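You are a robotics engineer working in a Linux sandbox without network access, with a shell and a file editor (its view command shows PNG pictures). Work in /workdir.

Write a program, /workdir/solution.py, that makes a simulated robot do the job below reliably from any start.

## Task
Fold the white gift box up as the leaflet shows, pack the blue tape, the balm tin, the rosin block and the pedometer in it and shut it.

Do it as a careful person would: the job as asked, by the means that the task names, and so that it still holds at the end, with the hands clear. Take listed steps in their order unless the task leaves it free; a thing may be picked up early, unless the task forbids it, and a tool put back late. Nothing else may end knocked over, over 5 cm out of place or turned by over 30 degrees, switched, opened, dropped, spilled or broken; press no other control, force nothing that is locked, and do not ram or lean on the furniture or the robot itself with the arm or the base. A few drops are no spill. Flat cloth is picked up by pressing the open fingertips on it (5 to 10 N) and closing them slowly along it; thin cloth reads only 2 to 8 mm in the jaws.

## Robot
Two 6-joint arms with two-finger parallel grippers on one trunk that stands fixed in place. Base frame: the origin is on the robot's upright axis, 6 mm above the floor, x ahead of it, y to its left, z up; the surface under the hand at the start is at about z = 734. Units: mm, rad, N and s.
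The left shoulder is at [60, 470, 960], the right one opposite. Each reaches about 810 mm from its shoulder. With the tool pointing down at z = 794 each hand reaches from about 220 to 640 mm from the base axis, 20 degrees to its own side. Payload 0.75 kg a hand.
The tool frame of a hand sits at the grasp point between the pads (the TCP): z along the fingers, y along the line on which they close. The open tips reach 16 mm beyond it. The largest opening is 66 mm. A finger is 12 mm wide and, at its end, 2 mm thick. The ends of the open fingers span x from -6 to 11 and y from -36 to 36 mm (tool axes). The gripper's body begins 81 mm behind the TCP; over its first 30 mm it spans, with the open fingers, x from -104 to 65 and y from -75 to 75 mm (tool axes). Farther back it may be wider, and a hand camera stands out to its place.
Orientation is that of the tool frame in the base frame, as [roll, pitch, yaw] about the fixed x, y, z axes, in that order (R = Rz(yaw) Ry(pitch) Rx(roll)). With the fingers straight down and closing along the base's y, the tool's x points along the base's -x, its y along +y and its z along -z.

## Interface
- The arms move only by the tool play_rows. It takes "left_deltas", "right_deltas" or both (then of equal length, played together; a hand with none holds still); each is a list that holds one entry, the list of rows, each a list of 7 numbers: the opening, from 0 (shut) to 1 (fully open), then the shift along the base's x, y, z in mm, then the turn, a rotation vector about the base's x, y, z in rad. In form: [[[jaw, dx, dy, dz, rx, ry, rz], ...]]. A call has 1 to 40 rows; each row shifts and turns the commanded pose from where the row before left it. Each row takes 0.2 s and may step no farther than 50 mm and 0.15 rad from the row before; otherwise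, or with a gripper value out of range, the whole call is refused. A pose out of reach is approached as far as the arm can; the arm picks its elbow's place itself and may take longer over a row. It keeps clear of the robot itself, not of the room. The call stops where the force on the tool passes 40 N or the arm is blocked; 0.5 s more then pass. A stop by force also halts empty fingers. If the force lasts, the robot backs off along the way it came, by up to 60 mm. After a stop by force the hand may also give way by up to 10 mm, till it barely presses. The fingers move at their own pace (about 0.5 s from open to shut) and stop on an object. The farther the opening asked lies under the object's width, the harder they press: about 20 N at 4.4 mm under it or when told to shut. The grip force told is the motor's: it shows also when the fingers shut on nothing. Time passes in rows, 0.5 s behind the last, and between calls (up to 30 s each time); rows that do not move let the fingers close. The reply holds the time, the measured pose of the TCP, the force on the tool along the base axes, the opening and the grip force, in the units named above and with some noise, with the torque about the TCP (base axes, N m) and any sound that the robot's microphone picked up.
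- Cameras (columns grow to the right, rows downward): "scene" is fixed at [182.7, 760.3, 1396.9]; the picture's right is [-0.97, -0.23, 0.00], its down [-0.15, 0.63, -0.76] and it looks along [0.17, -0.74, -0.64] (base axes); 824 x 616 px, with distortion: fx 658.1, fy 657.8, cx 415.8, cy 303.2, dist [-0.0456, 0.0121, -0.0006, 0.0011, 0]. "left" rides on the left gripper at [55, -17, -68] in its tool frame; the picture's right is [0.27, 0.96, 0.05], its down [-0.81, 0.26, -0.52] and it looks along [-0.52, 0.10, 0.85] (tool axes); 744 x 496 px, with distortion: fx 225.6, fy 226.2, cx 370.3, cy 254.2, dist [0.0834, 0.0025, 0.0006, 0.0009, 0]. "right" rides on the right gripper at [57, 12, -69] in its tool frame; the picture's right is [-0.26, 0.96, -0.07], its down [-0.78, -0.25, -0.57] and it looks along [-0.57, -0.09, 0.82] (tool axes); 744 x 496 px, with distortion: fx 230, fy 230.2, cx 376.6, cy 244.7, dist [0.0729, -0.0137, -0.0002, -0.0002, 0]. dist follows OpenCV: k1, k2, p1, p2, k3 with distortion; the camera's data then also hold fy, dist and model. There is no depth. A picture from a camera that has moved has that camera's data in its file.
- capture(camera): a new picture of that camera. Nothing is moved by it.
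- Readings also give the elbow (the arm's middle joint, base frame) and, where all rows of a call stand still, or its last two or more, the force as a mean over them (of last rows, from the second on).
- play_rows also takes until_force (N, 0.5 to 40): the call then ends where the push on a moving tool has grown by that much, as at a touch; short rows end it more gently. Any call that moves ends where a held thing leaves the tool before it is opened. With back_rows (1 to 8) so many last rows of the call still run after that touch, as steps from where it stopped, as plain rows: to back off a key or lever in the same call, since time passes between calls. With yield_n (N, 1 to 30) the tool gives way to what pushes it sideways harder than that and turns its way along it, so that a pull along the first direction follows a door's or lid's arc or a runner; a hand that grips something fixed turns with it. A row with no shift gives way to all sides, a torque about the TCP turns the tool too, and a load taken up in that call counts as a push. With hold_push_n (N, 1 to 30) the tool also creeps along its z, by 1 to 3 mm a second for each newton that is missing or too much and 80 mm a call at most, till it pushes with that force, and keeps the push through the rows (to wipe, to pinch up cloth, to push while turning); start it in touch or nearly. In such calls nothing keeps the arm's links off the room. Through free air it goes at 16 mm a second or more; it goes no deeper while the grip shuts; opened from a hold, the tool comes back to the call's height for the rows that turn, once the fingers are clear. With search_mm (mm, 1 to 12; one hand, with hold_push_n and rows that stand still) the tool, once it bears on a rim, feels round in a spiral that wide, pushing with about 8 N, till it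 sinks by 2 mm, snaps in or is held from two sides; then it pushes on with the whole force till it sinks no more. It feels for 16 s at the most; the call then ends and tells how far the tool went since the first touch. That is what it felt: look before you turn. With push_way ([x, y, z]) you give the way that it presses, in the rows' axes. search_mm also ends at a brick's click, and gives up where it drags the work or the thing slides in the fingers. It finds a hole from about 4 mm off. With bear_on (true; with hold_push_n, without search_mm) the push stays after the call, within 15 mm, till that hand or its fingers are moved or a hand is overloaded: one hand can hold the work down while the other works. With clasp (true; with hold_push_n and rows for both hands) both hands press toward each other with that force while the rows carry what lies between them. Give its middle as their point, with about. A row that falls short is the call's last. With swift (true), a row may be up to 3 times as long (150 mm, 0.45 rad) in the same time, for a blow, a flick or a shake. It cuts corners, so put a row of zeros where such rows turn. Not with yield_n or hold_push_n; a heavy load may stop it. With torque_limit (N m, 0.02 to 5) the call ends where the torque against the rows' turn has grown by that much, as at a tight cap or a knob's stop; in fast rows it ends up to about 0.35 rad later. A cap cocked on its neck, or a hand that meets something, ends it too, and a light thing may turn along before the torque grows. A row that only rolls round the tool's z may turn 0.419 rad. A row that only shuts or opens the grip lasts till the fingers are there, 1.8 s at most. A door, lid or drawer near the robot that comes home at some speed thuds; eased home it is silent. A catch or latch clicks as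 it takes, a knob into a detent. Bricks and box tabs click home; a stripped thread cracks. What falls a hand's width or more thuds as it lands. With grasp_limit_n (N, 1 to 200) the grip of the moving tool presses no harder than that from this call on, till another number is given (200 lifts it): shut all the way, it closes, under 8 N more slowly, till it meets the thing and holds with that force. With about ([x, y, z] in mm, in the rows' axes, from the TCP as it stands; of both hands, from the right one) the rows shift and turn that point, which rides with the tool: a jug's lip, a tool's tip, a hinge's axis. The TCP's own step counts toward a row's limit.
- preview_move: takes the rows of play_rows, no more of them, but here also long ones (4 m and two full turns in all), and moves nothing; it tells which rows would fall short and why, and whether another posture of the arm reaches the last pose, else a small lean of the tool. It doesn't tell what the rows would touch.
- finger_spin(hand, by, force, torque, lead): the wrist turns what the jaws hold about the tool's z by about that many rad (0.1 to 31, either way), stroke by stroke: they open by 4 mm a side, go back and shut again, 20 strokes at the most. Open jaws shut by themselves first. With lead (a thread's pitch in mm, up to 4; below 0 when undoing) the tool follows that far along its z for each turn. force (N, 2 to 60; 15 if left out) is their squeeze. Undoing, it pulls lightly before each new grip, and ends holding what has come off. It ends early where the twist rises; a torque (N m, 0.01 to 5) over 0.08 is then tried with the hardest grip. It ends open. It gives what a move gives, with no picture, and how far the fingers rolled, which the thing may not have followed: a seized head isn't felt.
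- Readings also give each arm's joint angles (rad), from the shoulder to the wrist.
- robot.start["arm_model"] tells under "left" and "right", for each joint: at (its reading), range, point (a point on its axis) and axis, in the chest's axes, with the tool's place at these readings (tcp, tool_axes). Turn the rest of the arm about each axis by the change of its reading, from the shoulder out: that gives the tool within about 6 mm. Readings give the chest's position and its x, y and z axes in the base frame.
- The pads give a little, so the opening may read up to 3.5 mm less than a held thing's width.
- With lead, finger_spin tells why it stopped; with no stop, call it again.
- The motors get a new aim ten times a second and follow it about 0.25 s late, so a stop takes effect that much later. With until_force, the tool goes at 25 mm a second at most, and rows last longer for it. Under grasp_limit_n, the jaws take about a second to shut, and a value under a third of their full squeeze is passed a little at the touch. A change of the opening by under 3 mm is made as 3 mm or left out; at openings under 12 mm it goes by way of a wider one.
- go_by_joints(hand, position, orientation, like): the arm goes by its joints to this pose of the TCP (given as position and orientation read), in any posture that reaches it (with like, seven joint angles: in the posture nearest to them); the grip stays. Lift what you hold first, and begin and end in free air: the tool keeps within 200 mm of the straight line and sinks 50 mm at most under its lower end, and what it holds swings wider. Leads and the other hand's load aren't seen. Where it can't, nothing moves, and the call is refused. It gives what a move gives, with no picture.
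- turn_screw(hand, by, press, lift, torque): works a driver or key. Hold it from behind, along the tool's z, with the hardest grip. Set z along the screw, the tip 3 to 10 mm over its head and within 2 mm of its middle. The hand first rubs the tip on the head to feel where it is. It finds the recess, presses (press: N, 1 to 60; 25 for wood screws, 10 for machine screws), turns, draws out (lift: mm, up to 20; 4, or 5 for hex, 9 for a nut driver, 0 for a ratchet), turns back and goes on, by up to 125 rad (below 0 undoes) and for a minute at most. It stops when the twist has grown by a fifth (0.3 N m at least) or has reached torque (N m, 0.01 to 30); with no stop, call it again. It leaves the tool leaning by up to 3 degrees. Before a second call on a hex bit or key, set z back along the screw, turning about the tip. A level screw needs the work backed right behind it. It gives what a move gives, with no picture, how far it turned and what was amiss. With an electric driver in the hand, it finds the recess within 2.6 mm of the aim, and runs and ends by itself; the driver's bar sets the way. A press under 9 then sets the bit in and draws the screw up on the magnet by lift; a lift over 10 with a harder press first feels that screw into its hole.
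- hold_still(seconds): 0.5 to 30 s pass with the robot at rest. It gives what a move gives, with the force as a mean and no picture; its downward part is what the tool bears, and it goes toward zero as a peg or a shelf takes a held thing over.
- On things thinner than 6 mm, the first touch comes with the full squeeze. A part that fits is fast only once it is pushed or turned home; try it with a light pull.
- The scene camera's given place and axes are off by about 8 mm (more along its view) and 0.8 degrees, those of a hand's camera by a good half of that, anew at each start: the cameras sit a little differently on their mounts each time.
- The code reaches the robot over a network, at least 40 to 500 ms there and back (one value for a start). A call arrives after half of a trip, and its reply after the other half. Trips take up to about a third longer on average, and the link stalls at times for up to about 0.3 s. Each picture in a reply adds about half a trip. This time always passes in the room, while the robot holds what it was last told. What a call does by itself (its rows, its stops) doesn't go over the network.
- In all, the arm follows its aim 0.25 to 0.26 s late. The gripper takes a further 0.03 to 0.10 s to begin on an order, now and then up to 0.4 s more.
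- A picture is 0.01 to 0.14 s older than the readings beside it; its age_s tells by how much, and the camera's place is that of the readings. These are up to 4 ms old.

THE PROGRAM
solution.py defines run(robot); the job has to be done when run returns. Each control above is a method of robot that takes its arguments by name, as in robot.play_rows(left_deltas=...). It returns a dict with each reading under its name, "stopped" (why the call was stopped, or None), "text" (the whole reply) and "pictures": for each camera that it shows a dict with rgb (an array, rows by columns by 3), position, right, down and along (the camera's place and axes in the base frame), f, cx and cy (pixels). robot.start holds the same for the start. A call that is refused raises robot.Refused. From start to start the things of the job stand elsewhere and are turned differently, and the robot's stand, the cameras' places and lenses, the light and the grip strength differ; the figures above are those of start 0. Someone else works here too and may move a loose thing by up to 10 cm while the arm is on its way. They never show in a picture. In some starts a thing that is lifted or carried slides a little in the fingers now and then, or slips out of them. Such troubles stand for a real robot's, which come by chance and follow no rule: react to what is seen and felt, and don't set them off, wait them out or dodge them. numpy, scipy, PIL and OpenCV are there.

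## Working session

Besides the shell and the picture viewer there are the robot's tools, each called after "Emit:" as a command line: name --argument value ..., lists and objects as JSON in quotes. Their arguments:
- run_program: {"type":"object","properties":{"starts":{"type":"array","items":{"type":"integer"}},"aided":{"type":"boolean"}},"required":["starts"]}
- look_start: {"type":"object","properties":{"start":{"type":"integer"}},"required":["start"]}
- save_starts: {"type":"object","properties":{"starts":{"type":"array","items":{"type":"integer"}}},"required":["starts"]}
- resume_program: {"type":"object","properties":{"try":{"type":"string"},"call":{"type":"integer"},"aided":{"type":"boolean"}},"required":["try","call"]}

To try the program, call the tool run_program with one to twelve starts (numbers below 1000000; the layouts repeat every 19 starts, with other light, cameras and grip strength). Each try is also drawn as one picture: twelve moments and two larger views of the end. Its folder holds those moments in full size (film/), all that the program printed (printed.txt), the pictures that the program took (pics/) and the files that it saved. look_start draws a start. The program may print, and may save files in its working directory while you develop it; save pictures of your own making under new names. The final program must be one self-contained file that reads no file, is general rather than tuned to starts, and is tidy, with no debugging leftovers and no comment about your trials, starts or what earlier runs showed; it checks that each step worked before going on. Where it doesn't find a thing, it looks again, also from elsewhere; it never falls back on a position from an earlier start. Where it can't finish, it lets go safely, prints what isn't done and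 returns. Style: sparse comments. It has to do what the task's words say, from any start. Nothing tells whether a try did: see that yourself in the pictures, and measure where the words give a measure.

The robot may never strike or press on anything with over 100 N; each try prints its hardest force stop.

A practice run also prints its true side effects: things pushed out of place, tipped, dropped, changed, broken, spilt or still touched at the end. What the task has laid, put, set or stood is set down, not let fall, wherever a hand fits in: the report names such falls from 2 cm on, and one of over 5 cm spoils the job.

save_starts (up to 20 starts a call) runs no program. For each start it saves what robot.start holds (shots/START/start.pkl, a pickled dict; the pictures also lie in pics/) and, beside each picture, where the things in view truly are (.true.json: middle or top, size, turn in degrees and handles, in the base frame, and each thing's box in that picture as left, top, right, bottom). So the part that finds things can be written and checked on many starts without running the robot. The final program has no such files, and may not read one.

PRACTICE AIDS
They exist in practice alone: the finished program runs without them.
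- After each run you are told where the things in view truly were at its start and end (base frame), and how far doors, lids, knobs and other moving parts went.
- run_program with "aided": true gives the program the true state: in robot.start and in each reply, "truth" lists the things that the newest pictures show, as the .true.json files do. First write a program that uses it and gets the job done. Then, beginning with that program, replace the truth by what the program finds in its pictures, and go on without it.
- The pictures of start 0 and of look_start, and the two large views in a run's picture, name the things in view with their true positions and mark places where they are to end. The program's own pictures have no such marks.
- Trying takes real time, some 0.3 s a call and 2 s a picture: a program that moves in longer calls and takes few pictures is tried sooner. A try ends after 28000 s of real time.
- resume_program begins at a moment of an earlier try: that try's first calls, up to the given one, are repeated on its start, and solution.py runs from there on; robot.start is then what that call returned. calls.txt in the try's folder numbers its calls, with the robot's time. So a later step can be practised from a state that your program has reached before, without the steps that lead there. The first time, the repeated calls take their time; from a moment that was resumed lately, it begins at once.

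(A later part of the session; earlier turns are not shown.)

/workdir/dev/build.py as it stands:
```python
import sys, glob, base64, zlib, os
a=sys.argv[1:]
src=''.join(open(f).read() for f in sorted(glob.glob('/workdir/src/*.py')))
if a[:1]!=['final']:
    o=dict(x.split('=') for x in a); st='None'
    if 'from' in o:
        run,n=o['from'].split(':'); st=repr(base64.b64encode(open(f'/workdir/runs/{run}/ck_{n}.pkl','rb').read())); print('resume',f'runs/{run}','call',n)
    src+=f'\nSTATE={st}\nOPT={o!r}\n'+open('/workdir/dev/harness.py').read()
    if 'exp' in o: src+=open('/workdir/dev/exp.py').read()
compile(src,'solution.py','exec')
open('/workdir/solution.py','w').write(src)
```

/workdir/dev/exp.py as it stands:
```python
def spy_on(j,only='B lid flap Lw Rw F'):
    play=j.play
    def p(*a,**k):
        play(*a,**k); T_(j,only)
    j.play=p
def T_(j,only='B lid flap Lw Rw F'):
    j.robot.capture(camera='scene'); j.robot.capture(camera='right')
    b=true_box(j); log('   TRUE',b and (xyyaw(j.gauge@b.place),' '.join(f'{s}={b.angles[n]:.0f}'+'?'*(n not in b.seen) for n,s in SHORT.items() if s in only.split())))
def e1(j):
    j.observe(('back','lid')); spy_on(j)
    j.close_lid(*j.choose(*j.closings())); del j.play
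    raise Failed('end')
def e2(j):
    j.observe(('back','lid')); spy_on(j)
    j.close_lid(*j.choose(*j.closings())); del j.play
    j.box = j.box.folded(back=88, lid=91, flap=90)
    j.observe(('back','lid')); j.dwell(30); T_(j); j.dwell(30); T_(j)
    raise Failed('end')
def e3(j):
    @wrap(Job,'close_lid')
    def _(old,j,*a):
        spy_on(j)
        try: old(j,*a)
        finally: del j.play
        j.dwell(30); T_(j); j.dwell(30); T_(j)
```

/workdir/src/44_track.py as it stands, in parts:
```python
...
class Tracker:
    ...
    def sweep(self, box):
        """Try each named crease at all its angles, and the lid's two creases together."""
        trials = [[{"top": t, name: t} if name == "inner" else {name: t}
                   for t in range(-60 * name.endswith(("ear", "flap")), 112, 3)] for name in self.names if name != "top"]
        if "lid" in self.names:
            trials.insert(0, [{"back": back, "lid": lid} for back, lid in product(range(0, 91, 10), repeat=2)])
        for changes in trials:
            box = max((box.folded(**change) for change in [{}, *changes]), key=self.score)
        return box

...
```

```bash
cd /workdir && dev/p <<'E'
sub('src/44_track.py',
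'''                   for t in range(-60 * name.endswith(("ear", "flap")), 112, 3)] for name in self.names if name != "top"]''',
'''                   for t in range({"ear": -60, "flap": -30}.get(name.split()[-1], 0), 112, 3)]
                  for name in self.names if name != "top"]''')
E
python3 dev/build.py exp=e3 && python3 -m py_compile solution.py && grep -n '"ear": -60\|top = 121' solution.py && python3 dev/trk.py see 6 068_start25:301 068_start31:757
```

```text
885:                   for t in range({"ear": -60, "flap": -30}.get(name.split()[-1], 0), 112, 3)]
1585:        top = 121 if flap else 153 + 4 * self.attempt
25 301 [ 3.5 -0.9  0.7]  579 123 661
31 757 [2.8 1.4 0.1] flap85-17 678 179 758
2 mean [3.2 0.2 0.4 1.3] sd [0.3 1.2 0.3 0.2]
```

Emit:
run_program --starts '[22,24,25,32,33,19,21,23,26,28,34,36]' --aided true

```text
start 22: the program ran to its end; ended at 2549 s after 934 calls; force stops 0; side effects: none; picture: runs/070_start22/film.png
truly, at the start (base frame, mm): white gift box middle [457.0, 99.0, 739.0], turned 6.0 degrees; blue tape middle [340.0, -245.0, 752.0], turned -157.0 degrees; white gift box inside top [456.0, 101.0, 741.0], turned 6.0 degrees; balm tin middle [411.0, -301.0, 752.0], turned 75.0 degrees; rosin block middle [397.0, -165.0, 752.0], turned -104.0 degrees; pedometer middle [458.0, -224.0, 751.0], turned 87.0 degrees; white gift box left side middle [351.0, 89.0, 739.0], turned to 0.0 degrees (shut 90.0, open 0.0); gift goods tray middle [405.0, -239.0, 743.0], turned -23.0 degrees; white gift box left front ear middle [363.0, -23.0, 739.0], turned to -0.0 degrees (shut 90.0, open 0.0); white gift box front wall middle [468.0, -11.0, 739.0], turned to -0.0 degrees (shut 90.0, open 0.0); white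 gift box left back ear middle [340.0, 198.0, 739.0], turned to 0.0 degrees (shut 90.0, open 0.0); white gift box wall top middle [471.0, -38.0, 739.0], turned to -0.0 degrees (shut 90.0, open 0.0); white gift box inner wall middle [473.0, -65.0, 739.0], turned to 0.0 degrees (shut 90.0, open 0.0); white gift box back wall middle [445.0, 210.0, 739.0], turned to -0.0 degrees (shut 90.0, open 0.0); white gift box right side middle [562.0, 110.0, 739.0], turned to 0.0 degrees (shut 90.0, open 0.0); white gift box right front ear middle [573.0, -2.0, 739.0], turned to -0.0 degrees (shut 90.0, open 0.0)
truly, at the end (base frame, mm): white gift box middle [449.0, 8.0, 739.0], turned 15.0 degrees; blue tape middle [492.0, -25.0, 751.0], turned -142.0 degrees; white gift box inside top [449.0, 10.0, 741.0], turned 15.0 degrees; balm tin middle [401.0, 27.0, 751.0], turned 93.0 degrees; rosin block middle [479.0, 40.0, 751.0], turned 98.0 degrees; pedometer middle [425.0, -38.0, 750.0], turned -73.0 degrees; white gift box lid flap middle [435.0, 62.0, 949.0], turned to -24.4 degrees (shut 90.0, open 0.0); white gift box lid middle [427.0, 90.0, 854.0], turned to 58.2 degrees (shut 90.0, open 0.0); white gift box right lid wing middle [507.0, 93.0, 850.0], turned to 87.7 degrees (shut 90.0, open 0.0); white gift box wall top middle [472.0, -72.0, 788.0], turned to 80.5 degrees (shut 90.0, open 0.0); white gift box left lid wing middle [357.0, 52.0, 850.0], turned to 87.7 degrees (shut 90.0, open 0.0); white gift box left front ear middle [421.0, -86.0, 764.0], turned to 89.6 degrees (shut 90.0, open 0.0); white gift box inner wall middle [471.0, -69.0, 765.0], turned to 98.5 degrees (shut 90.0, open 0.0); white gift box front wall middle [473.0, -76.0, 764.0], turned to 89.5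 degrees (shut 90.0, open 0.0); white gift box left side middle [371.0, -14.0, 764.0], turned to 89.5 degrees (shut 90.0, open 0.0); white gift box right front ear middle [522.0, -58.0, 764.0], turned to 89.6 degrees (shut 90.0, open 0.0)
truly, parts that move: white gift box left side turns from 90 (shut) to 0 (open) degrees: 0 at the start, 0 to 149.6 on the way, 89.5 at the end; white gift box left front ear turns from 90 (shut) to 0 (open) degrees: -0 at the start, -40.6 to 147.5 on the way, 89.6 at the end; white gift box front wall turns from 90 (shut) to 0 (open) degrees: -0 at the start, -0 to 90.5 on the way, 89.5 at the end; white gift box left back ear turns from 90 (shut) to 0 (open) degrees: 0 at the start, -40.6 to 149.9 on the way, 88.1 at the end; white gift box wall top turns from 90 (shut) to 0 (open) degrees: -0 at the start, -0.1 to 97.2 on the way, 80.5 at the end; white gift box inner wall turns from 90 (shut) to 0 (open) degrees: 0 at the start, 0 to 109.1 on the way, 98.5 at the end; white gift box back wall turns from 90 (shut) to 0 (open) degrees: -0 at the start, -2.1 to 90.5 on the way, 67.8 at the end; white gift box right side turns from 90 (shut) to 0 (open) degrees: 0 at the start, 0 to 145.2 on the way, 89.3 at the end
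[392,100,5 c4.0] [392,80,8 c3.3] holds start start fold fold fold fold [407,98,6 c0.4] holds strai strai start roll [430,35,9 c2.9] pinch fold fold [430,23,12 c2.1] raise(2.1) [430,25,29 c0.9] pinch bend bend trans trans trans trans [448,7,19 c0.8] pinch closi closi closi closi FAIL #934 shut:1923 Failed('the lid would not stay shut')

start 24: the program ran to its end; ended at 1979 s after 816 calls; force stops 0; side effects: none; picture: runs/070_start24/film.png
truly, at the start (base frame, mm): white gift box middle [344.0, 336.0, 743.0], turned -4.0 degrees; blue tape middle [385.0, -99.0, 756.0], turned 88.0 degrees; white gift box inside top [345.0, 337.0, 745.0], turned -4.0 degrees; balm tin middle [461.0, -76.0, 756.0], turned -35.0 degrees; rosin block middle [415.0, 11.0, 756.0], turned -3.0 degrees; pedometer middle [341.0, -38.0, 755.0], turned -78.0 degrees; white gift box right side middle [450.0, 329.0, 743.0], turned to 0.0 degrees (shut 90.0, open 0.0); white gift box right back ear middle [457.0, 439.0, 743.0], turned to 0.0 degrees (shut 90.0, open 0.0); gift goods tray middle [405.0, -39.0, 747.0], turned 40.0 degrees; white gift box back wall middle [351.0, 446.0, 743.0], turned to -0.0 degrees (shut 90.0, open 0.0); white gift box right front ear middle [443.0, 217.0, 743.0], turned to -0.0 degrees (shut 90.0, open 0.0); white gift box front wall middle [338.0, 225.0, 743.0], turned to -0.0 degrees (shut 90.0, open 0.0); gift box leaflet middle [706.0, 345.0, 875.0], turned -102.0 degrees; white gift box wall top middle [336.0, 198.0, 743.0], turned to -0.0 degrees (shut 90.0, open 0.0); white gift box right lid wing middle [454.0, 549.0, 743.0], turned to 0.0 degrees (shut 90.0, open 0.0); white gift box left side middle [239.0, 342.0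, 743.0], turned to 0.0 degrees (shut 90.0, open 0.0)
truly, at the end (base frame, mm): white gift box inside top [385.0, 202.0, 745.0], turned 17.0 degrees; white gift box lid middle [384.0, 207.0, 788.0], turned to 93.6 degrees (shut 90.0, open 0.0); white gift box back wall middle [360.0, 284.0, 768.0], turned to 88.7 degrees (shut 90.0, open 0.0); white gift box right back ear middle [413.0, 297.0, 768.0], turned to 89.5 degrees (shut 90.0, open 0.0); white gift box left lid wing middle [311.0, 181.0, 769.0], turned to 89.3 degrees (shut 90.0, open 0.0); white gift box left side middle [308.0, 176.0, 768.0], turned to 90.3 degrees (shut 90.0, open 0.0); white gift box right lid wing middle [459.0, 227.0, 769.0], turned to 88.1 degrees (shut 90.0, open 0.0); white gift box right side middle [464.0, 225.0, 768.0], turned to 89.5 degrees (shut 90.0, open 0.0); white gift box wall top middle [411.0, 121.0, 792.0], turned to 80.4 degrees (shut 90.0, open 0.0); white gift box inner wall middle [409.0, 125.0, 769.0], turned to 98.7 degrees (shut 90.0, open 0.0); white gift box front wall middle [412.0, 118.0, 768.0], turned to 89.5 degrees (shut 90.0, open 0.0); white gift box right front ear middle [461.0, 137.0, 768.0], turned to 89.6 degrees (shut 90.0, open 0.0); gift goods tray middle [405.0, -43.0, 747.0], turned 43.0 degrees; gift box leaflet middle [706.0, 345.0, 875.0], turned -102.0 degrees
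truly, parts that move: white gift box right side turns from 90 (shut) to 0 (open) degrees: 0 at the start, 0 to 145.7 on the way, 89.5 at the end; white gift box right back ear turns from 90 (shut) to 0 (open) degrees: 0 at the start, -26.6 to 151.4 on the way, 89.5 at the end; white gift box back wall turns from 90 (shut) to 0 (open) degrees: -0 at the start, -2.1 to 90.5 on the way, 88.7 at the end; white gift box right front ear turns from 90 (shut) to 0 (open) degrees: -0 at the start, -26.6 to 150.8 on the way, 89.6 at the end; white gift box front wall turns from 90 (shut) to 0 (open) degrees: -0 at the start, -0 to 90.5 on the way, 89.5 at the end; white gift box wall top turns from 90 (shut) to 0 (open) degrees: -0 at the start, -0.1 to 97.4 on the way, 80.4 at the end; white gift box right lid wing turns from 90 (shut) to 0 (open) degrees: 0 at the start, 0 to 148.4 on the way, 88.1 at the end; white gift box left side turns from 90 (shut) to 0 (open) degrees: 0 at the start, 0 to 147.6 on the way, 90.3 at the end
[382,90,8 c59.3] [382,90,8 c2.6] pinch holds(34.4) holds holds start start fold fold fold fold strai strai start roll [430,45,9 c3.1] pinch fold fold [430,31,12 c2.1] raise(2.1) [390,15,20 c0.5] pinch bend bend bend trans trans trans trans [383,203,19 c0.2] pinch pinch closi DONE

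start 25: the program ran to its end; ended at 2161 s after 868 calls; force stops 0; side effects: none; picture: runs/070_start25/film.png
truly, at the start (base frame, mm): white gift box middle [305.0, 100.0, 736.0], turned -35.0 degrees; blue tape middle [375.0, -230.0, 749.0], turned -106.0 degrees; white gift box inside top [306.0, 101.0, 738.0], turned -35.0 degrees; balm tin middle [310.0, -219.0, 749.0], turned 64.0 degrees; rosin block middle [281.0, -302.0, 749.0], turned -12.0 degrees; pedometer middle [359.0, -314.0, 748.0], turned 123.0 degrees; white gift box right side middle [391.0, 39.0, 736.0], turned to 0.0 degrees (shut 90.0, open 0.0); white gift box right front ear middle [327.0, -53.0, 736.0], turned to -0.0 degrees (shut 90.0, open 0.0); white gift box front wall middle [241.0, 9.0, 736.0], turned to -0.0 degrees (shut 90.0, open 0.0); white gift box wall top middle [226.0, -13.0, 736.0], turned to -0.0 degrees (shut 90.0, open 0.0); white gift box inner wall middle [210.0, -35.0, 736.0], turned to 0.0 degrees (shut 90.0, open 0.0); white gift box right back ear middle [455.0, 130.0, 736.0], turned to 0.0 degrees (shut 90.0, open 0.0); white gift box back wall middle [369.0, 191.0, 736.0], turned to -0.0 degrees (shut 90.0, open 0.0); white gift box left side middle [219.0, 161.0, 736.0], turned to 0.0 degrees (shut 90.0, open 0.0); gift box leaflet middle [641.0, 0.0, 867.0], turned -73.0 degrees; gift goods tray middle [335.0, -274.0, 740.0], turned 165.0 degrees
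truly, at the end (base frame, mm): white gift box inside top [382.0, 7.0, 738.0], turned 18.0 degrees; gift goods tray middle [335.0, -274.0, 740.0], turned 165.0 degrees; white gift box back wall middle [355.0, 88.0, 760.0], turned to 87.5 degrees (shut 90.0, open 0.0); white gift box right back ear middle [409.0, 101.0, 760.0], turned to 89.6 degrees (shut 90.0, open 0.0); white gift box wall top middle [409.0, -74.0, 785.0], turned to 80.7 degrees (shut 90.0, open 0.0); white gift box front wall middle [410.0, -78.0, 760.0], turned to 89.5 degrees (shut 90.0, open 0.0); white gift box inner wall middle [408.0, -71.0, 762.0], turned to 98.4 degrees (shut 90.0, open 0.0); white gift box lid flap middle [406.0, -66.0, 758.0], turned to 84.9 degrees (shut 90.0, open 0.0); white gift box lid middle [381.0, 12.0, 781.0], turned to 94.8 degrees (shut 90.0, open 0.0); white gift box right front ear middle [459.0, -58.0, 761.0], turned to 89.6 degrees (shut 90.0, open 0.0); white gift box left side middle [305.0, -21.0, 760.0], turned to 89.8 degrees (shut 90.0, open 0.0); white gift box left lid wing middle [308.0, -15.0, 762.0], turned to 88.0 degrees (shut 90.0, open 0.0); white gift box right lid wing middle [455.0, 34.0, 762.0], turned to 88.0 degrees (shut 90.0, open 0.0); white gift box right side middle [460.0, 30.0, 760.0], turned to 89.6 degrees (shut 90.0, open 0.0)
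truly, parts that move: white gift box right side turns from 90 (shut) to 0 (open) degrees: 0 at the start, 0 to 145.9 on the way, 89.6 at the end; white gift box right front ear turns from 90 (shut) to 0 (open) degrees: -0 at the start, -27.1 to 145.9 on the way, 89.6 at the end; white gift box front wall turns from 90 (shut) to 0 (open) degrees: -0 at the start, -0 to 90.5 on the way, 89.5 at the end; white gift box wall top turns from 90 (shut) to 0 (open) degrees: -0 at the start, -0.1 to 97.3 on the way, 80.7 at the end; white gift box inner wall turns from 90 (shut) to 0 (open) degrees: 0 at the start, 0 to 109.5 on the way, 98.4 at the end; white gift box right back ear turns from 90 (shut) to 0 (open) degrees: 0 at the start, -27.1 to 151.4 on the way, 89.6 at the end; white gift box back wall turns from 90 (shut) to 0 (open) degrees: -0 at the start, -2 to 90.5 on the way, 87.5 at the end; white gift box left side turns from 90 (shut) to 0 (open) degrees: 0 at the start, 0 to 152.7 on the way, 89.8 at the end
[372,60,11 c9.9] [372,60,11 c9.9] holds holds [376,56,12 c3.2] start(2.5) [371,58,10 c1.2] holds start [376,54,11 c1.4] holds fold [377,64,11 c6.4] holds [377,61,12 c6.1] fold(5.3) !#303 no room! start(1.5) !#315 the box has moved! [370,80,9 c5.5] holds [366,132,8 c2.1] holds fold [392,95,9 c0.6] holds fold [395,62,9 c0.6] holds fold strai start roll [410,45,12 c3.6] pinch fold fold [409,31,14 c2.1] raise(2.2) [390,15,20 c0.6] pinch bend bend bend trans trans trans trans closi DONE

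start 32: the program ran to its end; ended at 1834 s after 714 calls; force stops 0; side effects: none; picture: runs/070_start32/film.png
truly, at the start (base frame, mm): white gift box middle [374.0, 42.0, 740.0], turned -40.0 degrees; blue tape middle [428.0, -214.0, 753.0], turned 57.0 degrees; white gift box inside top [375.0, 43.0, 742.0], turned -40.0 degrees; balm tin middle [511.0, -215.0, 753.0], turned 97.0 degrees; rosin block middle [507.0, -334.0, 753.0], turned 21.0 degrees; pedometer middle [428.0, -292.0, 752.0], turned -141.0 degrees; gift goods tray middle [471.0, -269.0, 744.0], turned 171.0 degrees; white gift box front wall middle [303.0, -44.0, 740.0], turned to -0.0 degrees (shut 90.0, open 0.0); white gift box wall top middle [286.0, -65.0, 740.0], turned to -0.0 degrees (shut 90.0, open 0.0); white gift box left front ear middle [221.0, 23.0, 740.0], turned to -0.0 degrees (shut 90.0, open 0.0); white gift box inner wall middle [269.0, -85.0, 740.0], turned to 0.0 degrees (shut 90.0, open 0.0); white gift box left side middle [293.0, 109.0, 740.0], turned to 0.0 degrees (shut 90.0, open 0.0); white gift box right front ear middle [383.0, -112.0, 740.0], turned to -0.0 degrees (shut 90.0, open 0.0); white gift box right side middle [455.0, -26.0, 740.0], turned to 0.0 degrees (shut 90.0, open 0.0); white gift box back wall middle [445.0, 127.0, 740.0], turned to -0.0 degrees (shut 90.0, open 0.0); white gift box left back ear middle [363.0, 194.0, 740.0], turned to 0.0 degrees (shut 90.0, open 0.0)
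truly, at the end (base frame, mm): white gift box inside top [380.0, 32.0, 742.0], turned 18.0 degrees; gift goods tray middle [473.0, -274.0, 744.0], turned 171.0 degrees; white gift box back wall middle [354.0, 114.0, 764.0], turned to 87.5 degrees (shut 90.0, open 0.0); white gift box right back ear middle [407.0, 126.0, 764.0], turned to 89.4 degrees (shut 90.0, open 0.0); white gift box wall top middle [405.0, -49.0, 789.0], turned to 79.7 degrees (shut 90.0, open 0.0); white gift box lid middle [378.0, 37.0, 785.0], turned to 94.8 degrees (shut 90.0, open 0.0); white gift box front wall middle [406.0, -53.0, 764.0], turned to 89.5 degrees (shut 90.0, open 0.0); white gift box inner wall middle [404.0, -46.0, 766.0], turned to 99.3 degrees (shut 90.0, open 0.0); white gift box right lid wing middle [453.0, 58.0, 766.0], turned to 88.0 degrees (shut 90.0, open 0.0); white gift box lid flap middle [403.0, -41.0, 762.0], turned to 84.9 degrees (shut 90.0, open 0.0); white gift box right side middle [458.0, 55.0, 764.0], turned to 89.6 degrees (shut 90.0, open 0.0); white gift box left lid wing middle [305.0, 11.0, 766.0], turned to 89.2 degrees (shut 90.0, open 0.0); white gift box right front ear middle [455.0, -33.0, 764.0], turned to 89.6 degrees (shut 90.0, open 0.0); white gift box left side middle [303.0, 6.0, 764.0], turned to 90.0 degrees (shut 90.0, open 0.0)
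truly, parts that move: white gift box front wall turns from 90 (shut) to 0 (open) degrees: -0 at the start, -0 to 90.5 on the way, 89.5 at the end; white gift box wall top turns from 90 (shut) to 0 (open) degrees: -0 at the start, -0.1 to 97.4 on the way, 79.7 at the end; white gift box left front ear turns from 90 (shut) to 0 (open) degrees: -0 at the start, -39.3 to 147.5 on the way, 89.6 at the end; white gift box inner wall turns from 90 (shut) to 0 (open) degrees: 0 at the start, 0 to 111.5 on the way, 99.3 at the end; white gift box left side turns from 90 (shut) to 0 (open) degrees: 0 at the start, 0 to 149.3 on the way, 90 at the end; white gift box right front ear turns from 90 (shut) to 0 (open) degrees: -0 at the start, -26.9 to 147.7 on the way, 89.6 at the end; white gift box right side turns from 90 (shut) to 0 (open) degrees: 0 at the start, 0 to 145.8 on the way, 89.6 at the end; white gift box back wall turns from 90 (shut) to 0 (open) degrees: -0 at the start, -2 to 90.5 on the way, 87.5 at the end
[382,80,11 c2.8] [382,80,11 c2.8] holds holds start start fold fold fold fold strai start roll [430,35,6 c3.1] pinch fold fold [433,24,9 c2.2] raise(2.2) [390,45,20 c0.7] pinch bend bend(1.6) bend trans trans trans trans closi DONE

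start 33: the program ran to its end; ended at 1975 s after 718 calls; force stops 0; side effects: none; picture: runs/070_start33/film.png
truly, at the start (base frame, mm): white gift box middle [406.0, 88.0, 745.0], turned 27.0 degrees; blue tape middle [366.0, -247.0, 758.0], turned -18.0 degrees; white gift box inside top [406.0, 89.0, 747.0], turned 27.0 degrees; balm tin middle [431.0, -277.0, 758.0], turned 97.0 degrees; rosin block middle [359.0, -170.0, 758.0], turned 177.0 degrees; pedometer middle [447.0, -179.0, 757.0], turned 75.0 degrees; white gift box left side middle [312.0, 40.0, 745.0], turned to 0.0 degrees (shut 90.0, open 0.0); gift goods tray middle [404.0, -224.0, 749.0], turned 1.0 degrees; white gift box left back ear middle [263.0, 139.0, 745.0], turned to 0.0 degrees (shut 90.0, open 0.0); white gift box back wall middle [357.0, 187.0, 745.0], turned to -0.0 degrees (shut 90.0, open 0.0); white gift box left front ear middle [363.0, -60.0, 745.0], turned to -0.0 degrees (shut 90.0, open 0.0); white gift box front wall middle [456.0, -11.0, 745.0], turned to -0.0 degrees (shut 90.0, open 0.0); white gift box wall top middle [469.0, -36.0, 745.0], turned to -0.0 degrees (shut 90.0, open 0.0); white gift box right side middle [501.0, 135.0, 745.0], turned to 0.0 degrees (shut 90.0, open 0.0); white gift box right back ear middle [451.0, 234.0, 745.0], turned to 0.0 degrees (shut 90.0, open 0.0); white gift box inner wall middle [481.0, -60.0, 745.0], turned to 0.0 degrees (shut 90.0, open 0.0)
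truly, at the end (base frame, mm): white gift box inside top [388.0, 9.0, 747.0], turned 19.0 degrees; gift goods tray middle [404.0, -224.0, 749.0], turned 1.0 degrees; white gift box wall top middle [415.0, -71.0, 794.0], turned to 80.2 degrees (shut 90.0, open 0.0); white gift box right back ear middle [413.0, 104.0, 770.0], turned to 89.5 degrees (shut 90.0, open 0.0); white gift box back wall middle [360.0, 90.0, 770.0], turned to 89.1 degrees (shut 90.0, open 0.0); white gift box front wall middle [416.0, -74.0, 770.0], turned to 89.5 degrees (shut 90.0, open 0.0); white gift box inner wall middle [414.0, -68.0, 771.0], turned to 98.9 degrees (shut 90.0, open 0.0); white gift box lid flap middle [413.0, -64.0, 767.0], turned to 86.8 degrees (shut 90.0, open 0.0); white gift box lid middle [386.0, 13.0, 790.0], turned to 93.2 degrees (shut 90.0, open 0.0); white gift box right front ear middle [465.0, -54.0, 770.0], turned to 89.6 degrees (shut 90.0, open 0.0); white gift box left side middle [311.0, -18.0, 770.0], turned to 90.2 degrees (shut 90.0, open 0.0); white gift box left lid wing middle [314.0, -14.0, 771.0], turned to 89.4 degrees (shut 90.0, open 0.0); white gift box right lid wing middle [461.0, 36.0, 771.0], turned to 88.0 degrees (shut 90.0, open 0.0); white gift box right side middle [466.0, 34.0, 770.0], turned to 89.5 degrees (shut 90.0, open 0.0); gift box leaflet middle [676.0, 223.0, 877.0], turned -85.0 degrees
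truly, parts that move: white gift box left side turns from 90 (shut) to 0 (open) degrees: 0 at the start, 0 to 147.1 on the way, 90.2 at the end; white gift box left back ear turns from 90 (shut) to 0 (open) degrees: 0 at the start, -29.8 to 146.5 on the way, 89.5 at the end; white gift box back wall turns from 90 (shut) to 0 (open) degrees: -0 at the start, -2.1 to 90.5 on the way, 89.1 at the end; white gift box left front ear turns from 90 (shut) to 0 (open) degrees: -0 at the start, -29.9 to 146.6 on the way, 89.6 at the end; white gift box front wall turns from 90 (shut) to 0 (open) degrees: -0 at the start, -0 to 90.5 on the way, 89.5 at the end; white gift box wall top turns from 90 (shut) to 0 (open) degrees: -0 at the start, -0.1 to 97.3 on the way, 80.2 at the end; white gift box right side turns from 90 (shut) to 0 (open) degrees: 0 at the start, 0 to 144.6 on the way, 89.5 at the end; white gift box right back ear turns from 90 (shut) to 0 (open) degrees: 0 at the start, -23.5 to 150 on the way, 89.5 at the end
[382,90,8 c2.7] [382,70,11 c2.5] holds start start fold fold fold [372,86,6 c0.3] holds fold strai strai start roll [430,45,6 c3.0] pinch fold fold [430,32,9 c2.1] raise(2.2) [390,15,20 c0.5] pinch bend bend bend trans trans trans trans closi DONE

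start 19: the program ran to its end; ended at 2064 s after 750 calls; force stops 0; side effects: none; picture: runs/070_start19/film.png
truly, at the start (base frame, mm): white gift box middle [390.0, 57.0, 743.0], turned -14.0 degrees; blue tape middle [272.0, -260.0, 755.0], turned 16.0 degrees; white gift box inside top [391.0, 58.0, 744.0], turned -14.0 degrees; balm tin middle [288.0, -204.0, 755.0], turned -5.0 degrees; rosin block middle [359.0, -218.0, 755.0], turned 115.0 degrees; pedometer middle [374.0, -292.0, 754.0], turned 23.0 degrees; white gift box left front ear middle [261.0, -28.0, 743.0], turned to -0.0 degrees (shut 90.0, open 0.0); white gift box left side middle [288.0, 81.0, 743.0], turned to 0.0 degrees (shut 90.0, open 0.0); white gift box front wall middle [364.0, -51.0, 743.0], turned to -0.0 degrees (shut 90.0, open 0.0); white gift box wall top middle [358.0, -78.0, 743.0], turned to -0.0 degrees (shut 90.0, open 0.0); white gift box inner wall middle [352.0, -104.0, 743.0], turned to 0.0 degrees (shut 90.0, open 0.0); white gift box left back ear middle [314.0, 188.0, 743.0], turned to 0.0 degrees (shut 90.0, open 0.0); white gift box right front ear middle [467.0, -77.0, 743.0], turned to -0.0 degrees (shut 90.0, open 0.0); white gift box back wall middle [416.0, 164.0, 743.0], turned to -0.0 degrees (shut 90.0, open 0.0); white gift box right side middle [493.0, 32.0, 743.0], turned to 0.0 degrees (shut 90.0, open 0.0); gift goods tray middle [313.0, -247.0, 746.0], turned -92.0 degrees
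truly, at the end (base frame, mm): white gift box inside top [391.0, 4.0, 744.0], turned 19.0 degrees; gift goods tray middle [313.0, -247.0, 746.0], turned -92.0 degrees; white gift box wall top middle [419.0, -77.0, 792.0], turned to 80.0 degrees (shut 90.0, open 0.0); white gift box back wall middle [363.0, 85.0, 767.0], turned to 87.5 degrees (shut 90.0, open 0.0); white gift box right back ear middle [416.0, 99.0, 767.0], turned to 89.4 degrees (shut 90.0, open 0.0); white gift box front wall middle [420.0, -80.0, 767.0], turned to 89.5 degrees (shut 90.0, open 0.0); white gift box inner wall middle [418.0, -73.0, 768.0], turned to 99.0 degrees (shut 90.0, open 0.0); white gift box lid flap middle [416.0, -69.0, 765.0], turned to 84.9 degrees (shut 90.0, open 0.0); white gift box right front ear middle [468.0, -60.0, 767.0], turned to 89.6 degrees (shut 90.0, open 0.0); white gift box left side middle [315.0, -24.0, 767.0], turned to 90.5 degrees (shut 90.0, open 0.0); white gift box left lid wing middle [317.0, -18.0, 769.0], turned to 89.2 degrees (shut 90.0, open 0.0); white gift box lid middle [390.0, 9.0, 788.0], turned to 94.8 degrees (shut 90.0, open 0.0); white gift box right lid wing middle [463.0, 32.0, 769.0], turned to 89.1 degrees (shut 90.0, open 0.0); white gift box right side middle [469.0, 29.0, 767.0], turned to 89.8 degrees (shut 90.0, open 0.0)
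truly, parts that move: white gift box left front ear turns from 90 (shut) to 0 (open) degrees: -0 at the start, -32.7 to 145.2 on the way, 89.6 at the end; white gift box left side turns from 90 (shut) to 0 (open) degrees: 0 at the start, 0 to 147.8 on the way, 90.5 at the end; white gift box front wall turns from 90 (shut) to 0 (open) degrees: -0 at the start, -0 to 90.5 on the way, 89.5 at the end; white gift box wall top turns from 90 (shut) to 0 (open) degrees: -0 at the start, -0.1 to 97.3 on the way, 80 at the end; white gift box inner wall turns from 90 (shut) to 0 (open) degrees: 0 at the start, 0 to 110.9 on the way, 99 at the end; white gift box left back ear turns from 90 (shut) to 0 (open) degrees: 0 at the start, -32.7 to 148.8 on the way, 89.4 at the end; white gift box right front ear turns from 90 (shut) to 0 (open) degrees: -0 at the start, -25.8 to 146.6 on the way, 89.6 at the end; white gift box back wall turns from 90 (shut) to 0 (open) degrees: -0 at the start, -2 to 90.5 on the way, 87.5 at the end
[382,80,11 c2.7] [382,80,11 c2.7] holds holds start start fold fold fold fold strai strai [383,82,12 c0.4] holds start roll [430,35,6 c3.0] pinch fold fold [427,19,9 c2.2] raise(2.2) [390,15,20 c0.6] pinch bend bend bend trans trans trans trans closi DONE

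start 21: the program ran to its end; ended at 1829 s after 671 calls; force stops 0; side effects: none; picture: runs/070_start21/film.png
truly, at the start (base frame, mm): white gift box middle [428.0, 101.0, 734.0], turned -5.0 degrees; blue tape middle [452.0, -277.0, 746.0], turned -48.0 degrees; white gift box inside top [428.0, 103.0, 735.0], turned -5.0 degrees; balm tin middle [427.0, -180.0, 746.0], turned -120.0 degrees; rosin block middle [375.0, -264.0, 746.0], turned 20.0 degrees; pedometer middle [502.0, -205.0, 745.0], turned 110.0 degrees; gift goods tray middle [439.0, -228.0, 737.0], turned -24.0 degrees; white gift box left side middle [323.0, 110.0, 734.0], turned to 0.0 degrees (shut 90.0, open 0.0); white gift box left front ear middle [314.0, -2.0, 734.0], turned to -0.0 degrees (shut 90.0, open 0.0); white gift box inner wall middle [414.0, -63.0, 734.0], turned to 0.0 degrees (shut 90.0, open 0.0); white gift box front wall middle [419.0, -9.0, 734.0], turned to -0.0 degrees (shut 90.0, open 0.0); white gift box left back ear middle [332.0, 220.0, 734.0], turned to 0.0 degrees (shut 90.0, open 0.0); white gift box wall top middle [417.0, -37.0, 734.0], turned to -0.0 degrees (shut 90.0, open 0.0); white gift box back wall middle [437.0, 212.0, 734.0], turned to -0.0 degrees (shut 90.0, open 0.0); white gift box right front ear middle [524.0, -19.0, 734.0], turned to -0.0 degrees (shut 90.0, open 0.0); white gift box right side middle [533.0, 93.0, 734.0], turned to 0.0 degrees (shut 90.0, open 0.0)
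truly, at the end (base frame, mm): white gift box middle [385.0, 6.0, 734.0], turned 19.0 degrees; blue tape middle [452.0, -278.0, 746.0], turned -47.0 degrees; white gift box inside top [384.0, 8.0, 735.0], turned 19.0 degrees; balm tin middle [427.0, -182.0, 746.0], turned -120.0 degrees; rosin block middle [375.0, -265.0, 746.0], turned 20.0 degrees; pedometer middle [502.0, -206.0, 745.0], turned 110.0 degrees; white gift box lid flap middle [299.0, 248.0, 869.0], turned to 70.3 degrees (shut 90.0, open 0.0); white gift box right lid wing middle [395.0, 209.0, 819.0], turned to 88.3 degrees (shut 90.0, open 0.0); white gift box wall top middle [412.0, -72.0, 782.0], turned to 80.5 degrees (shut 90.0, open 0.0); white gift box left front ear middle [363.0, -90.0, 758.0], turned to 89.6 degrees (shut 90.0, open 0.0); white gift box lid middle [319.0, 191.0, 802.0], turned to 11.5 degrees (shut 90.0, open 0.0); white gift box inner wall middle [411.0, -69.0, 759.0], turned to 98.6 degrees (shut 90.0, open 0.0); white gift box front wall middle [414.0, -75.0, 758.0], turned to 89.5 degrees (shut 90.0, open 0.0); white gift box left side middle [308.0, -21.0, 758.0], turned to 89.8 degrees (shut 90.0, open 0.0); white gift box left lid wing middle [249.0, 158.0, 819.0], turned to 88.9 degrees (shut 90.0, open 0.0); white gift box right front ear middle [462.0, -55.0, 758.0], turned to 89.6 degrees (shut 90.0, open 0.0)
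truly, parts that move: white gift box left side turns from 90 (shut) to 0 (open) degrees: 0 at the start, 0 to 147.6 on the way, 89.8 at the end; white gift box left front ear turns from 90 (shut) to 0 (open) degrees: -0 at the start, -32 to 138.8 on the way, 89.6 at the end; white gift box inner wall turns from 90 (shut) to 0 (open) degrees: 0 at the start, 0 to 107.4 on the way, 98.6 at the end; white gift box front wall turns from 90 (shut) to 0 (open) degrees: -0 at the start, -0 to 90.6 on the way, 89.5 at the end; white gift box left back ear turns from 90 (shut) to 0 (open) degrees: 0 at the start, -31.9 to 147.6 on the way, 86.6 at the end; white gift box wall top turns from 90 (shut) to 0 (open) degrees: -0 at the start, -0.1 to 97.7 on the way, 80.5 at the end; white gift box back wall turns from 90 (shut) to 0 (open) degrees: -0 at the start, -2 to 43.3 on the way, 24.7 at the end; white gift box right front ear turns from 90 (shut) to 0 (open) degrees: -0 at the start, -27 to 150.2 on the way, 89.6 at the end
[382,100,8 c3.7] [382,100,8 c3.7] holds holds start start [374,110,11 c0.4] holds start fold fold fold [362,109,4 c0.3] holds fold strai strai start roll [430,35,9 c3.2] pinch fold fold [427,18,14 c2.2] raise(2.3) [390,15,20 c0.6] pinch bend bend bend FAIL #671 pack:1902>find_goods:1316 Failed('the rosin block was not found')

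start 23: the program ran to its end; ended at 1635 s after 567 calls; force stops 0; side effects: none; picture: runs/070_start23/film.png
truly, at the start (base frame, mm): white gift box middle [361.0, 107.0, 743.0], turned 7.0 degrees; blue tape middle [298.0, -297.0, 755.0], turned 178.0 degrees; white gift box inside top [361.0, 109.0, 744.0], turned 7.0 degrees; balm tin middle [317.0, -191.0, 755.0], turned -71.0 degrees; rosin block middle [387.0, -213.0, 755.0], turned -107.0 degrees; pedometer middle [402.0, -285.0, 754.0], turned -56.0 degrees; white gift box front wall middle [375.0, -3.0, 743.0], turned to -0.0 degrees (shut 90.0, open 0.0); white gift box wall top middle [378.0, -30.0, 743.0], turned to -0.0 degrees (shut 90.0, open 0.0); white gift box inner wall middle [382.0, -57.0, 743.0], turned to 0.0 degrees (shut 90.0, open 0.0); white gift box left front ear middle [270.0, -18.0, 743.0], turned to -0.0 degrees (shut 90.0, open 0.0); white gift box right front ear middle [480.0, 9.0, 743.0], turned to -0.0 degrees (shut 90.0, open 0.0); white gift box left side middle [256.0, 94.0, 743.0], turned to 0.0 degrees (shut 90.0, open 0.0); white gift box right side middle [466.0, 120.0, 743.0], turned to 0.0 degrees (shut 90.0, open 0.0); white gift box back wall middle [347.0, 217.0, 743.0], turned to -0.0 degrees (shut 90.0, open 0.0); white gift box left back ear middle [242.0, 203.0, 743.0], turned to 0.0 degrees (shut 90.0, open 0.0); white gift box right back ear middle [452.0, 230.0, 743.0], turned to 0.0 degrees (shut 90.0, open 0.0)
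truly, at the end (base frame, mm): white gift box middle [382.0, -1.0, 743.0], turned 18.0 degrees; blue tape middle [298.0, -297.0, 755.0], turned 178.0 degrees; white gift box inside top [382.0, 0.0, 744.0], turned 18.0 degrees; balm tin middle [317.0, -191.0, 755.0], turned -71.0 degrees; rosin block middle [387.0, -213.0, 755.0], turned -107.0 degrees; pedometer middle [402.0, -285.0, 754.0], turned -56.0 degrees; white gift box lid flap middle [301.0, 249.0, 870.0], turned to 70.1 degrees (shut 90.0, open 0.0); white gift box right lid wing middle [397.0, 205.0, 823.0], turned to 88.6 degrees (shut 90.0, open 0.0); white gift box wall top middle [408.0, -81.0, 792.0], turned to 80.4 degrees (shut 90.0, open 0.0); white gift box left front ear middle [358.0, -97.0, 767.0], turned to 89.6 degrees (shut 90.0, open 0.0); white gift box inner wall middle [407.0, -77.0, 768.0], turned to 98.6 degrees (shut 90.0, open 0.0); white gift box lid middle [321.0, 188.0, 806.0], turned to 10.7 degrees (shut 90.0, open 0.0); white gift box front wall middle [409.0, -84.0, 767.0], turned to 89.5 degrees (shut 90.0, open 0.0); white gift box left side middle [305.0, -26.0, 767.0], turned to 90.1 degrees (shut 90.0, open 0.0); white gift box left lid wing middle [249.0, 157.0, 823.0], turned to 88.2 degrees (shut 90.0, open 0.0); white gift box right front ear middle [458.0, -64.0, 768.0], turned to 89.6 degrees (shut 90.0, open 0.0)
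truly, parts that move: white gift box front wall turns from 90 (shut) to 0 (open) degrees: -0 at the start, -0 to 90.5 on the way, 89.5 at the end; white gift box wall top turns from 90 (shut) to 0 (open) degrees: -0 at the start, -0 to 97.5 on the way, 80.4 at the end; white gift box inner wall turns from 90 (shut) to 0 (open) degrees: 0 at the start, 0 to 107.4 on the way, 98.6 at the end; white gift box left front ear turns from 90 (shut) to 0 (open) degrees: -0 at the start, -52.2 to 148.6 on the way, 89.6 at the end; white gift box right front ear turns from 90 (shut) to 0 (open) degrees: -0 at the start, -20.5 to 149 on the way, 89.6 at the end; white gift box left side turns from 90 (shut) to 0 (open) degrees: 0 at the start, 0 to 152.7 on the way, 90.1 at the end; white gift box right side turns from 90 (shut) to 0 (open) degrees: 0 at the start, 0 to 143.5 on the way, 88.7 at the end; white gift box back wall turns from 90 (shut) to 0 (open) degrees: -0 at the start, -2 to 43.2 on the way, 22.4 at the end
[382,80,8 c4.0] [382,80,8 c4.0] holds start start fold(1.8) fold fold fold strai [384,60,9 c0.6] holds start roll [420,35,3 c3.4] pinch fold fold [413,24,9 c2.3] raise(2.4) [390,15,20 c0.5] pinch bend bend bend FAIL #567 pack:1902>find_goods:1316 Failed('the rosin block was not found')

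start 26: the program ran to its end; ended at 1975 s after 790 calls; force stops 0; side effects: none; picture: runs/070_start26/film.png
truly, at the start (base frame, mm): white gift box middle [289.0, 45.0, 749.0], turned -12.0 degrees; blue tape middle [449.0, -290.0, 761.0], turned -14.0 degrees; white gift box inside top [289.0, 47.0, 750.0], turned -12.0 degrees; balm tin middle [386.0, -348.0, 761.0], turned 74.0 degrees; rosin block middle [319.0, -295.0, 761.0], turned 48.0 degrees; pedometer middle [365.0, -234.0, 760.0], turned 156.0 degrees; white gift box right side middle [392.0, 24.0, 749.0], turned to 0.0 degrees (shut 90.0, open 0.0); white gift box right front ear middle [370.0, -86.0, 749.0], turned to -0.0 degrees (shut 90.0, open 0.0); white gift box front wall middle [266.0, -63.0, 749.0], turned to -0.0 degrees (shut 90.0, open 0.0); white gift box wall top middle [261.0, -90.0, 749.0], turned to -0.0 degrees (shut 90.0, open 0.0); white gift box right back ear middle [414.0, 132.0, 749.0], turned to 0.0 degrees (shut 90.0, open 0.0); white gift box back wall middle [311.0, 154.0, 749.0], turned to -0.0 degrees (shut 90.0, open 0.0); white gift box inner wall middle [256.0, -116.0, 749.0], turned to 0.0 degrees (shut 90.0, open 0.0); white gift box left side middle [185.0, 67.0, 749.0], turned to 0.0 degrees (shut 90.0, open 0.0); white gift box left front ear middle [163.0, -44.0, 749.0], turned to -0.0 degrees (shut 90.0, open 0.0); white gift box left back ear middle [207.0, 174.0, 749.0], turned to 0.0 degrees (shut 90.0, open 0.0)
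truly, at the end (base frame, mm): white gift box inside top [407.0, 55.0, 750.0], turned 19.0 degrees; gift goods tray middle [377.0, -304.0, 752.0], turned 51.0 degrees; white gift box back wall middle [379.0, 136.0, 773.0], turned to 87.5 degrees (shut 90.0, open 0.0); white gift box right back ear middle [432.0, 150.0, 773.0], turned to 89.4 degrees (shut 90.0, open 0.0); white gift box lid middle [405.0, 60.0, 794.0], turned to 94.8 degrees (shut 90.0, open 0.0); white gift box right lid wing middle [479.0, 83.0, 775.0], turned to 88.2 degrees (shut 90.0, open 0.0); white gift box left lid wing middle [332.0, 33.0, 775.0], turned to 88.3 degrees (shut 90.0, open 0.0); white gift box wall top middle [434.0, -26.0, 798.0], turned to 79.6 degrees (shut 90.0, open 0.0); white gift box right side middle [485.0, 80.0, 773.0], turned to 89.6 degrees (shut 90.0, open 0.0); white gift box left side middle [330.0, 27.0, 773.0], turned to 89.6 degrees (shut 90.0, open 0.0); white gift box front wall middle [436.0, -29.0, 773.0], turned to 89.5 degrees (shut 90.0, open 0.0); white gift box inner wall middle [433.0, -22.0, 775.0], turned to 99.4 degrees (shut 90.0, open 0.0); white gift box right front ear middle [484.0, -8.0, 773.0], turned to 89.6 degrees (shut 90.0, open 0.0)
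truly, parts that move: white gift box right side turns from 90 (shut) to 0 (open) degrees: 0 at the start, 0 to 144.8 on the way, 89.6 at the end; white gift box right front ear turns from 90 (shut) to 0 (open) degrees: -0 at the start, -24.3 to 149.9 on the way, 89.6 at the end; white gift box front wall turns from 90 (shut) to 0 (open) degrees: -0 at the start, -0 to 90.5 on the way, 89.5 at the end; white gift box wall top turns from 90 (shut) to 0 (open) degrees: -0 at the start, -0.1 to 97.4 on the way, 79.6 at the end; white gift box right back ear turns from 90 (shut) to 0 (open) degrees: 0 at the start, -24.3 to 148.7 on the way, 89.4 at the end; white gift box back wall turns from 90 (shut) to 0 (open) degrees: -0 at the start, -2.1 to 90.5 on the way, 87.5 at the end; white gift box inner wall turns from 90 (shut) to 0 (open) degrees: 0 at the start, 0 to 109.2 on the way, 99.4 at the end; white gift box left side turns from 90 (shut) to 0 (open) degrees: 0 at the start, 0 to 144.9 on the way, 89.6 at the end
[382,80,8 c2.7] [382,80,8 c2.7] holds start start [401,115,4 c0.8] holds fold fold fold [362,109,6 c0.3] holds fold strai strai start roll [430,45,9 c3.0] pinch fold fold [426,32,12 c2.1] raise(2.1) [390,45,20 c0.9] pinch bend [415,38,28 c0.4] pinch bend bend trans trans trans trans [406,55,19 c0.9] pinch closi DONE

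start 28: the program ran to its end; ended at 2074 s after 797 calls; force stops 0; side effects: none; picture: runs/070_start28/film.png
truly, at the start (base frame, mm): white gift box middle [429.0, 254.0, 750.0], turned 0.0 degrees; blue tape middle [442.0, -130.0, 763.0], turned -52.0 degrees; white gift box inside top [429.0, 255.0, 752.0], turned 0.0 degrees; balm tin middle [513.0, -124.0, 763.0], turned 15.0 degrees; rosin block middle [498.0, -207.0, 763.0], turned 172.0 degrees; pedometer middle [568.0, -216.0, 762.0], turned 77.0 degrees; white gift box left side middle [324.0, 254.0, 750.0], turned to 0.0 degrees (shut 90.0, open 0.0); white gift box left front ear middle [324.0, 141.0, 750.0], turned to -0.0 degrees (shut 90.0, open 0.0); white gift box front wall middle [429.0, 143.0, 750.0], turned to -0.0 degrees (shut 90.0, open 0.0); white gift box wall top middle [429.0, 115.0, 750.0], turned to -0.0 degrees (shut 90.0, open 0.0); white gift box inner wall middle [429.0, 88.0, 750.0], turned to 0.0 degrees (shut 90.0, open 0.0); gift goods tray middle [508.0, -170.0, 754.0], turned -162.0 degrees; white gift box left back ear middle [324.0, 364.0, 750.0], turned to 0.0 degrees (shut 90.0, open 0.0); white gift box back wall middle [429.0, 364.0, 750.0], turned to -0.0 degrees (shut 90.0, open 0.0); white gift box right side middle [535.0, 253.0, 750.0], turned to 0.0 degrees (shut 90.0, open 0.0); white gift box right front ear middle [535.0, 141.0, 750.0], turned to -0.0 degrees (shut 90.0, open 0.0)
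truly, at the end (base frame, mm): white gift box inside top [438.0, 57.0, 752.0], turned 19.0 degrees; white gift box back wall middle [410.0, 138.0, 775.0], turned to 87.5 degrees (shut 90.0, open 0.0); white gift box right back ear middle [463.0, 152.0, 775.0], turned to 89.4 degrees (shut 90.0, open 0.0); white gift box lid middle [437.0, 62.0, 795.0], turned to 94.8 degrees (shut 90.0, open 0.0); gift goods tray middle [509.0, -167.0, 754.0], turned -161.0 degrees; white gift box left lid wing middle [364.0, 34.0, 776.0], turned to 88.6 degrees (shut 90.0, open 0.0); white gift box left side middle [362.0, 29.0, 775.0], turned to 89.8 degrees (shut 90.0, open 0.0); white gift box right lid wing middle [511.0, 85.0, 776.0], turned to 88.6 degrees (shut 90.0, open 0.0); white gift box right side middle [516.0, 82.0, 775.0], turned to 89.6 degrees (shut 90.0, open 0.0); white gift box wall top middle [467.0, -23.0, 799.0], turned to 79.4 degrees (shut 90.0, open 0.0); white gift box front wall middle [468.0, -26.0, 775.0], turned to 89.5 degrees (shut 90.0, open 0.0); white gift box inner wall middle [465.0, -20.0, 776.0], turned to 99.6 degrees (shut 90.0, open 0.0); white gift box lid flap middle [464.0, -15.0, 772.0], turned to 84.9 degrees (shut 90.0, open 0.0); white gift box right front ear middle [516.0, -6.0, 775.0], turned to 89.6 degrees (shut 90.0, open 0.0)
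truly, parts that move: white gift box left side turns from 90 (shut) to 0 (open) degrees: 0 at the start, 0 to 146.6 on the way, 89.8 at the end; white gift box left front ear turns from 90 (shut) to 0 (open) degrees: -0 at the start, -27.9 to 147.4 on the way, 89.6 at the end; white gift box front wall turns from 90 (shut) to 0 (open) degrees: -0 at the start, -0 to 90.5 on the way, 89.5 at the end; white gift box wall top turns from 90 (shut) to 0 (open) degrees: -0 at the start, -0.1 to 97.2 on the way, 79.4 at the end; white gift box inner wall turns from 90 (shut) to 0 (open) degrees: 0 at the start, 0 to 110.5 on the way, 99.6 at the end; white gift box left back ear turns from 90 (shut) to 0 (open) degrees: 0 at the start, -27.9 to 147.6 on the way, 89.4 at the end; white gift box back wall turns from 90 (shut) to 0 (open) degrees: -0 at the start, -2 to 90.5 on the way, 87.5 at the end; white gift box right side turns from 90 (shut) to 0 (open) degrees: 0 at the start, 0 to 144.8 on the way, 89.6 at the end
[382,110,8 c4.9] [382,90,8 c2.1] pinch holds(14.3) holds holds start start fold fold fold fold strai strai start roll [420,35,6 c3.1] pinch fold fold [423,28,9 c2.1] raise(2.2) [390,45,20 c0.7] pinch bend [417,41,28 c0.4] pinch bend bend trans trans trans trans [441,64,19 c0.8] pinch pinch closi DONE

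start 34: the program ran to its end; ended at 2131 s after 833 calls; force stops 1, the hardest at 40 N; side effects: gift tray was pushed out of place; picture: runs/070_start34/film.png
truly, at the start (base frame, mm): white gift box middle [439.0, 281.0, 740.0], turned -27.0 degrees; blue tape middle [409.0, -143.0, 753.0], turned 143.0 degrees; white gift box inside top [440.0, 283.0, 742.0], turned -27.0 degrees; balm tin middle [515.0, -146.0, 753.0], turned 24.0 degrees; rosin block middle [456.0, -60.0, 753.0], turned 109.0 degrees; pedometer middle [532.0, -62.0, 752.0], turned 20.0 degrees; white gift box left front ear middle [294.0, 229.0, 740.0], turned to -0.0 degrees (shut 90.0, open 0.0); white gift box front wall middle [389.0, 182.0, 740.0], turned to -0.0 degrees (shut 90.0, open 0.0); white gift box wall top middle [377.0, 158.0, 740.0], turned to -0.0 degrees (shut 90.0, open 0.0); white gift box inner wall middle [365.0, 134.0, 740.0], turned to 0.0 degrees (shut 90.0, open 0.0); white gift box left side middle [345.0, 329.0, 740.0], turned to 0.0 degrees (shut 90.0, open 0.0); white gift box right front ear middle [483.0, 133.0, 740.0], turned to -0.0 degrees (shut 90.0, open 0.0); white gift box right side middle [534.0, 234.0, 740.0], turned to 0.0 degrees (shut 90.0, open 0.0); white gift box left back ear middle [395.0, 427.0, 740.0], turned to 0.0 degrees (shut 90.0, open 0.0); white gift box back wall middle [489.0, 380.0, 740.0], turned to -0.0 degrees (shut 90.0, open 0.0); white gift box right back ear middle [583.0, 332.0, 740.0], turned to 0.0 degrees (shut 90.0, open 0.0)
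truly, at the end (base frame, mm): white gift box middle [395.0, 132.0, 740.0], turned 18.0 degrees; blue tape middle [438.0, 111.0, 752.0], turned 162.0 degrees; white gift box inside top [394.0, 134.0, 742.0], turned 18.0 degrees; balm tin middle [352.0, 157.0, 752.0], turned 23.0 degrees; rosin block middle [416.0, 178.0, 752.0], turned -72.0 degrees; pedometer middle [371.0, 90.0, 751.0], turned -72.0 degrees; white gift box lid flap middle [316.0, 378.0, 873.0], turned to 70.4 degrees (shut 90.0, open 0.0); white gift box right lid wing middle [411.0, 336.0, 824.0], turned to 88.8 degrees (shut 90.0, open 0.0); white gift box lid middle [335.0, 320.0, 807.0], turned to 10.5 degrees (shut 90.0, open 0.0); white gift box left lid wing middle [243.0, 293.0, 809.0], turned to 1.1 degrees (shut 90.0, open 0.0); white gift box right back ear middle [421.0, 229.0, 764.0], turned to 87.4 degrees (shut 90.0, open 0.0); gift goods tray middle [435.0, -244.0, 744.0], turned -10.0 degrees; white gift box back wall middle [362.0, 236.0, 750.0], turned to 24.6 degrees (shut 90.0, open 0.0); white gift box left back ear middle [316.0, 198.0, 764.0], turned to 83.8 degrees (shut 90.0, open 0.0); white gift box right side middle [472.0, 157.0, 764.0], turned to 89.4 degrees (shut 90.0, open 0.0); white gift box left side middle [317.0, 107.0, 764.0], turned to 90.0 degrees (shut 90.0, open 0.0)
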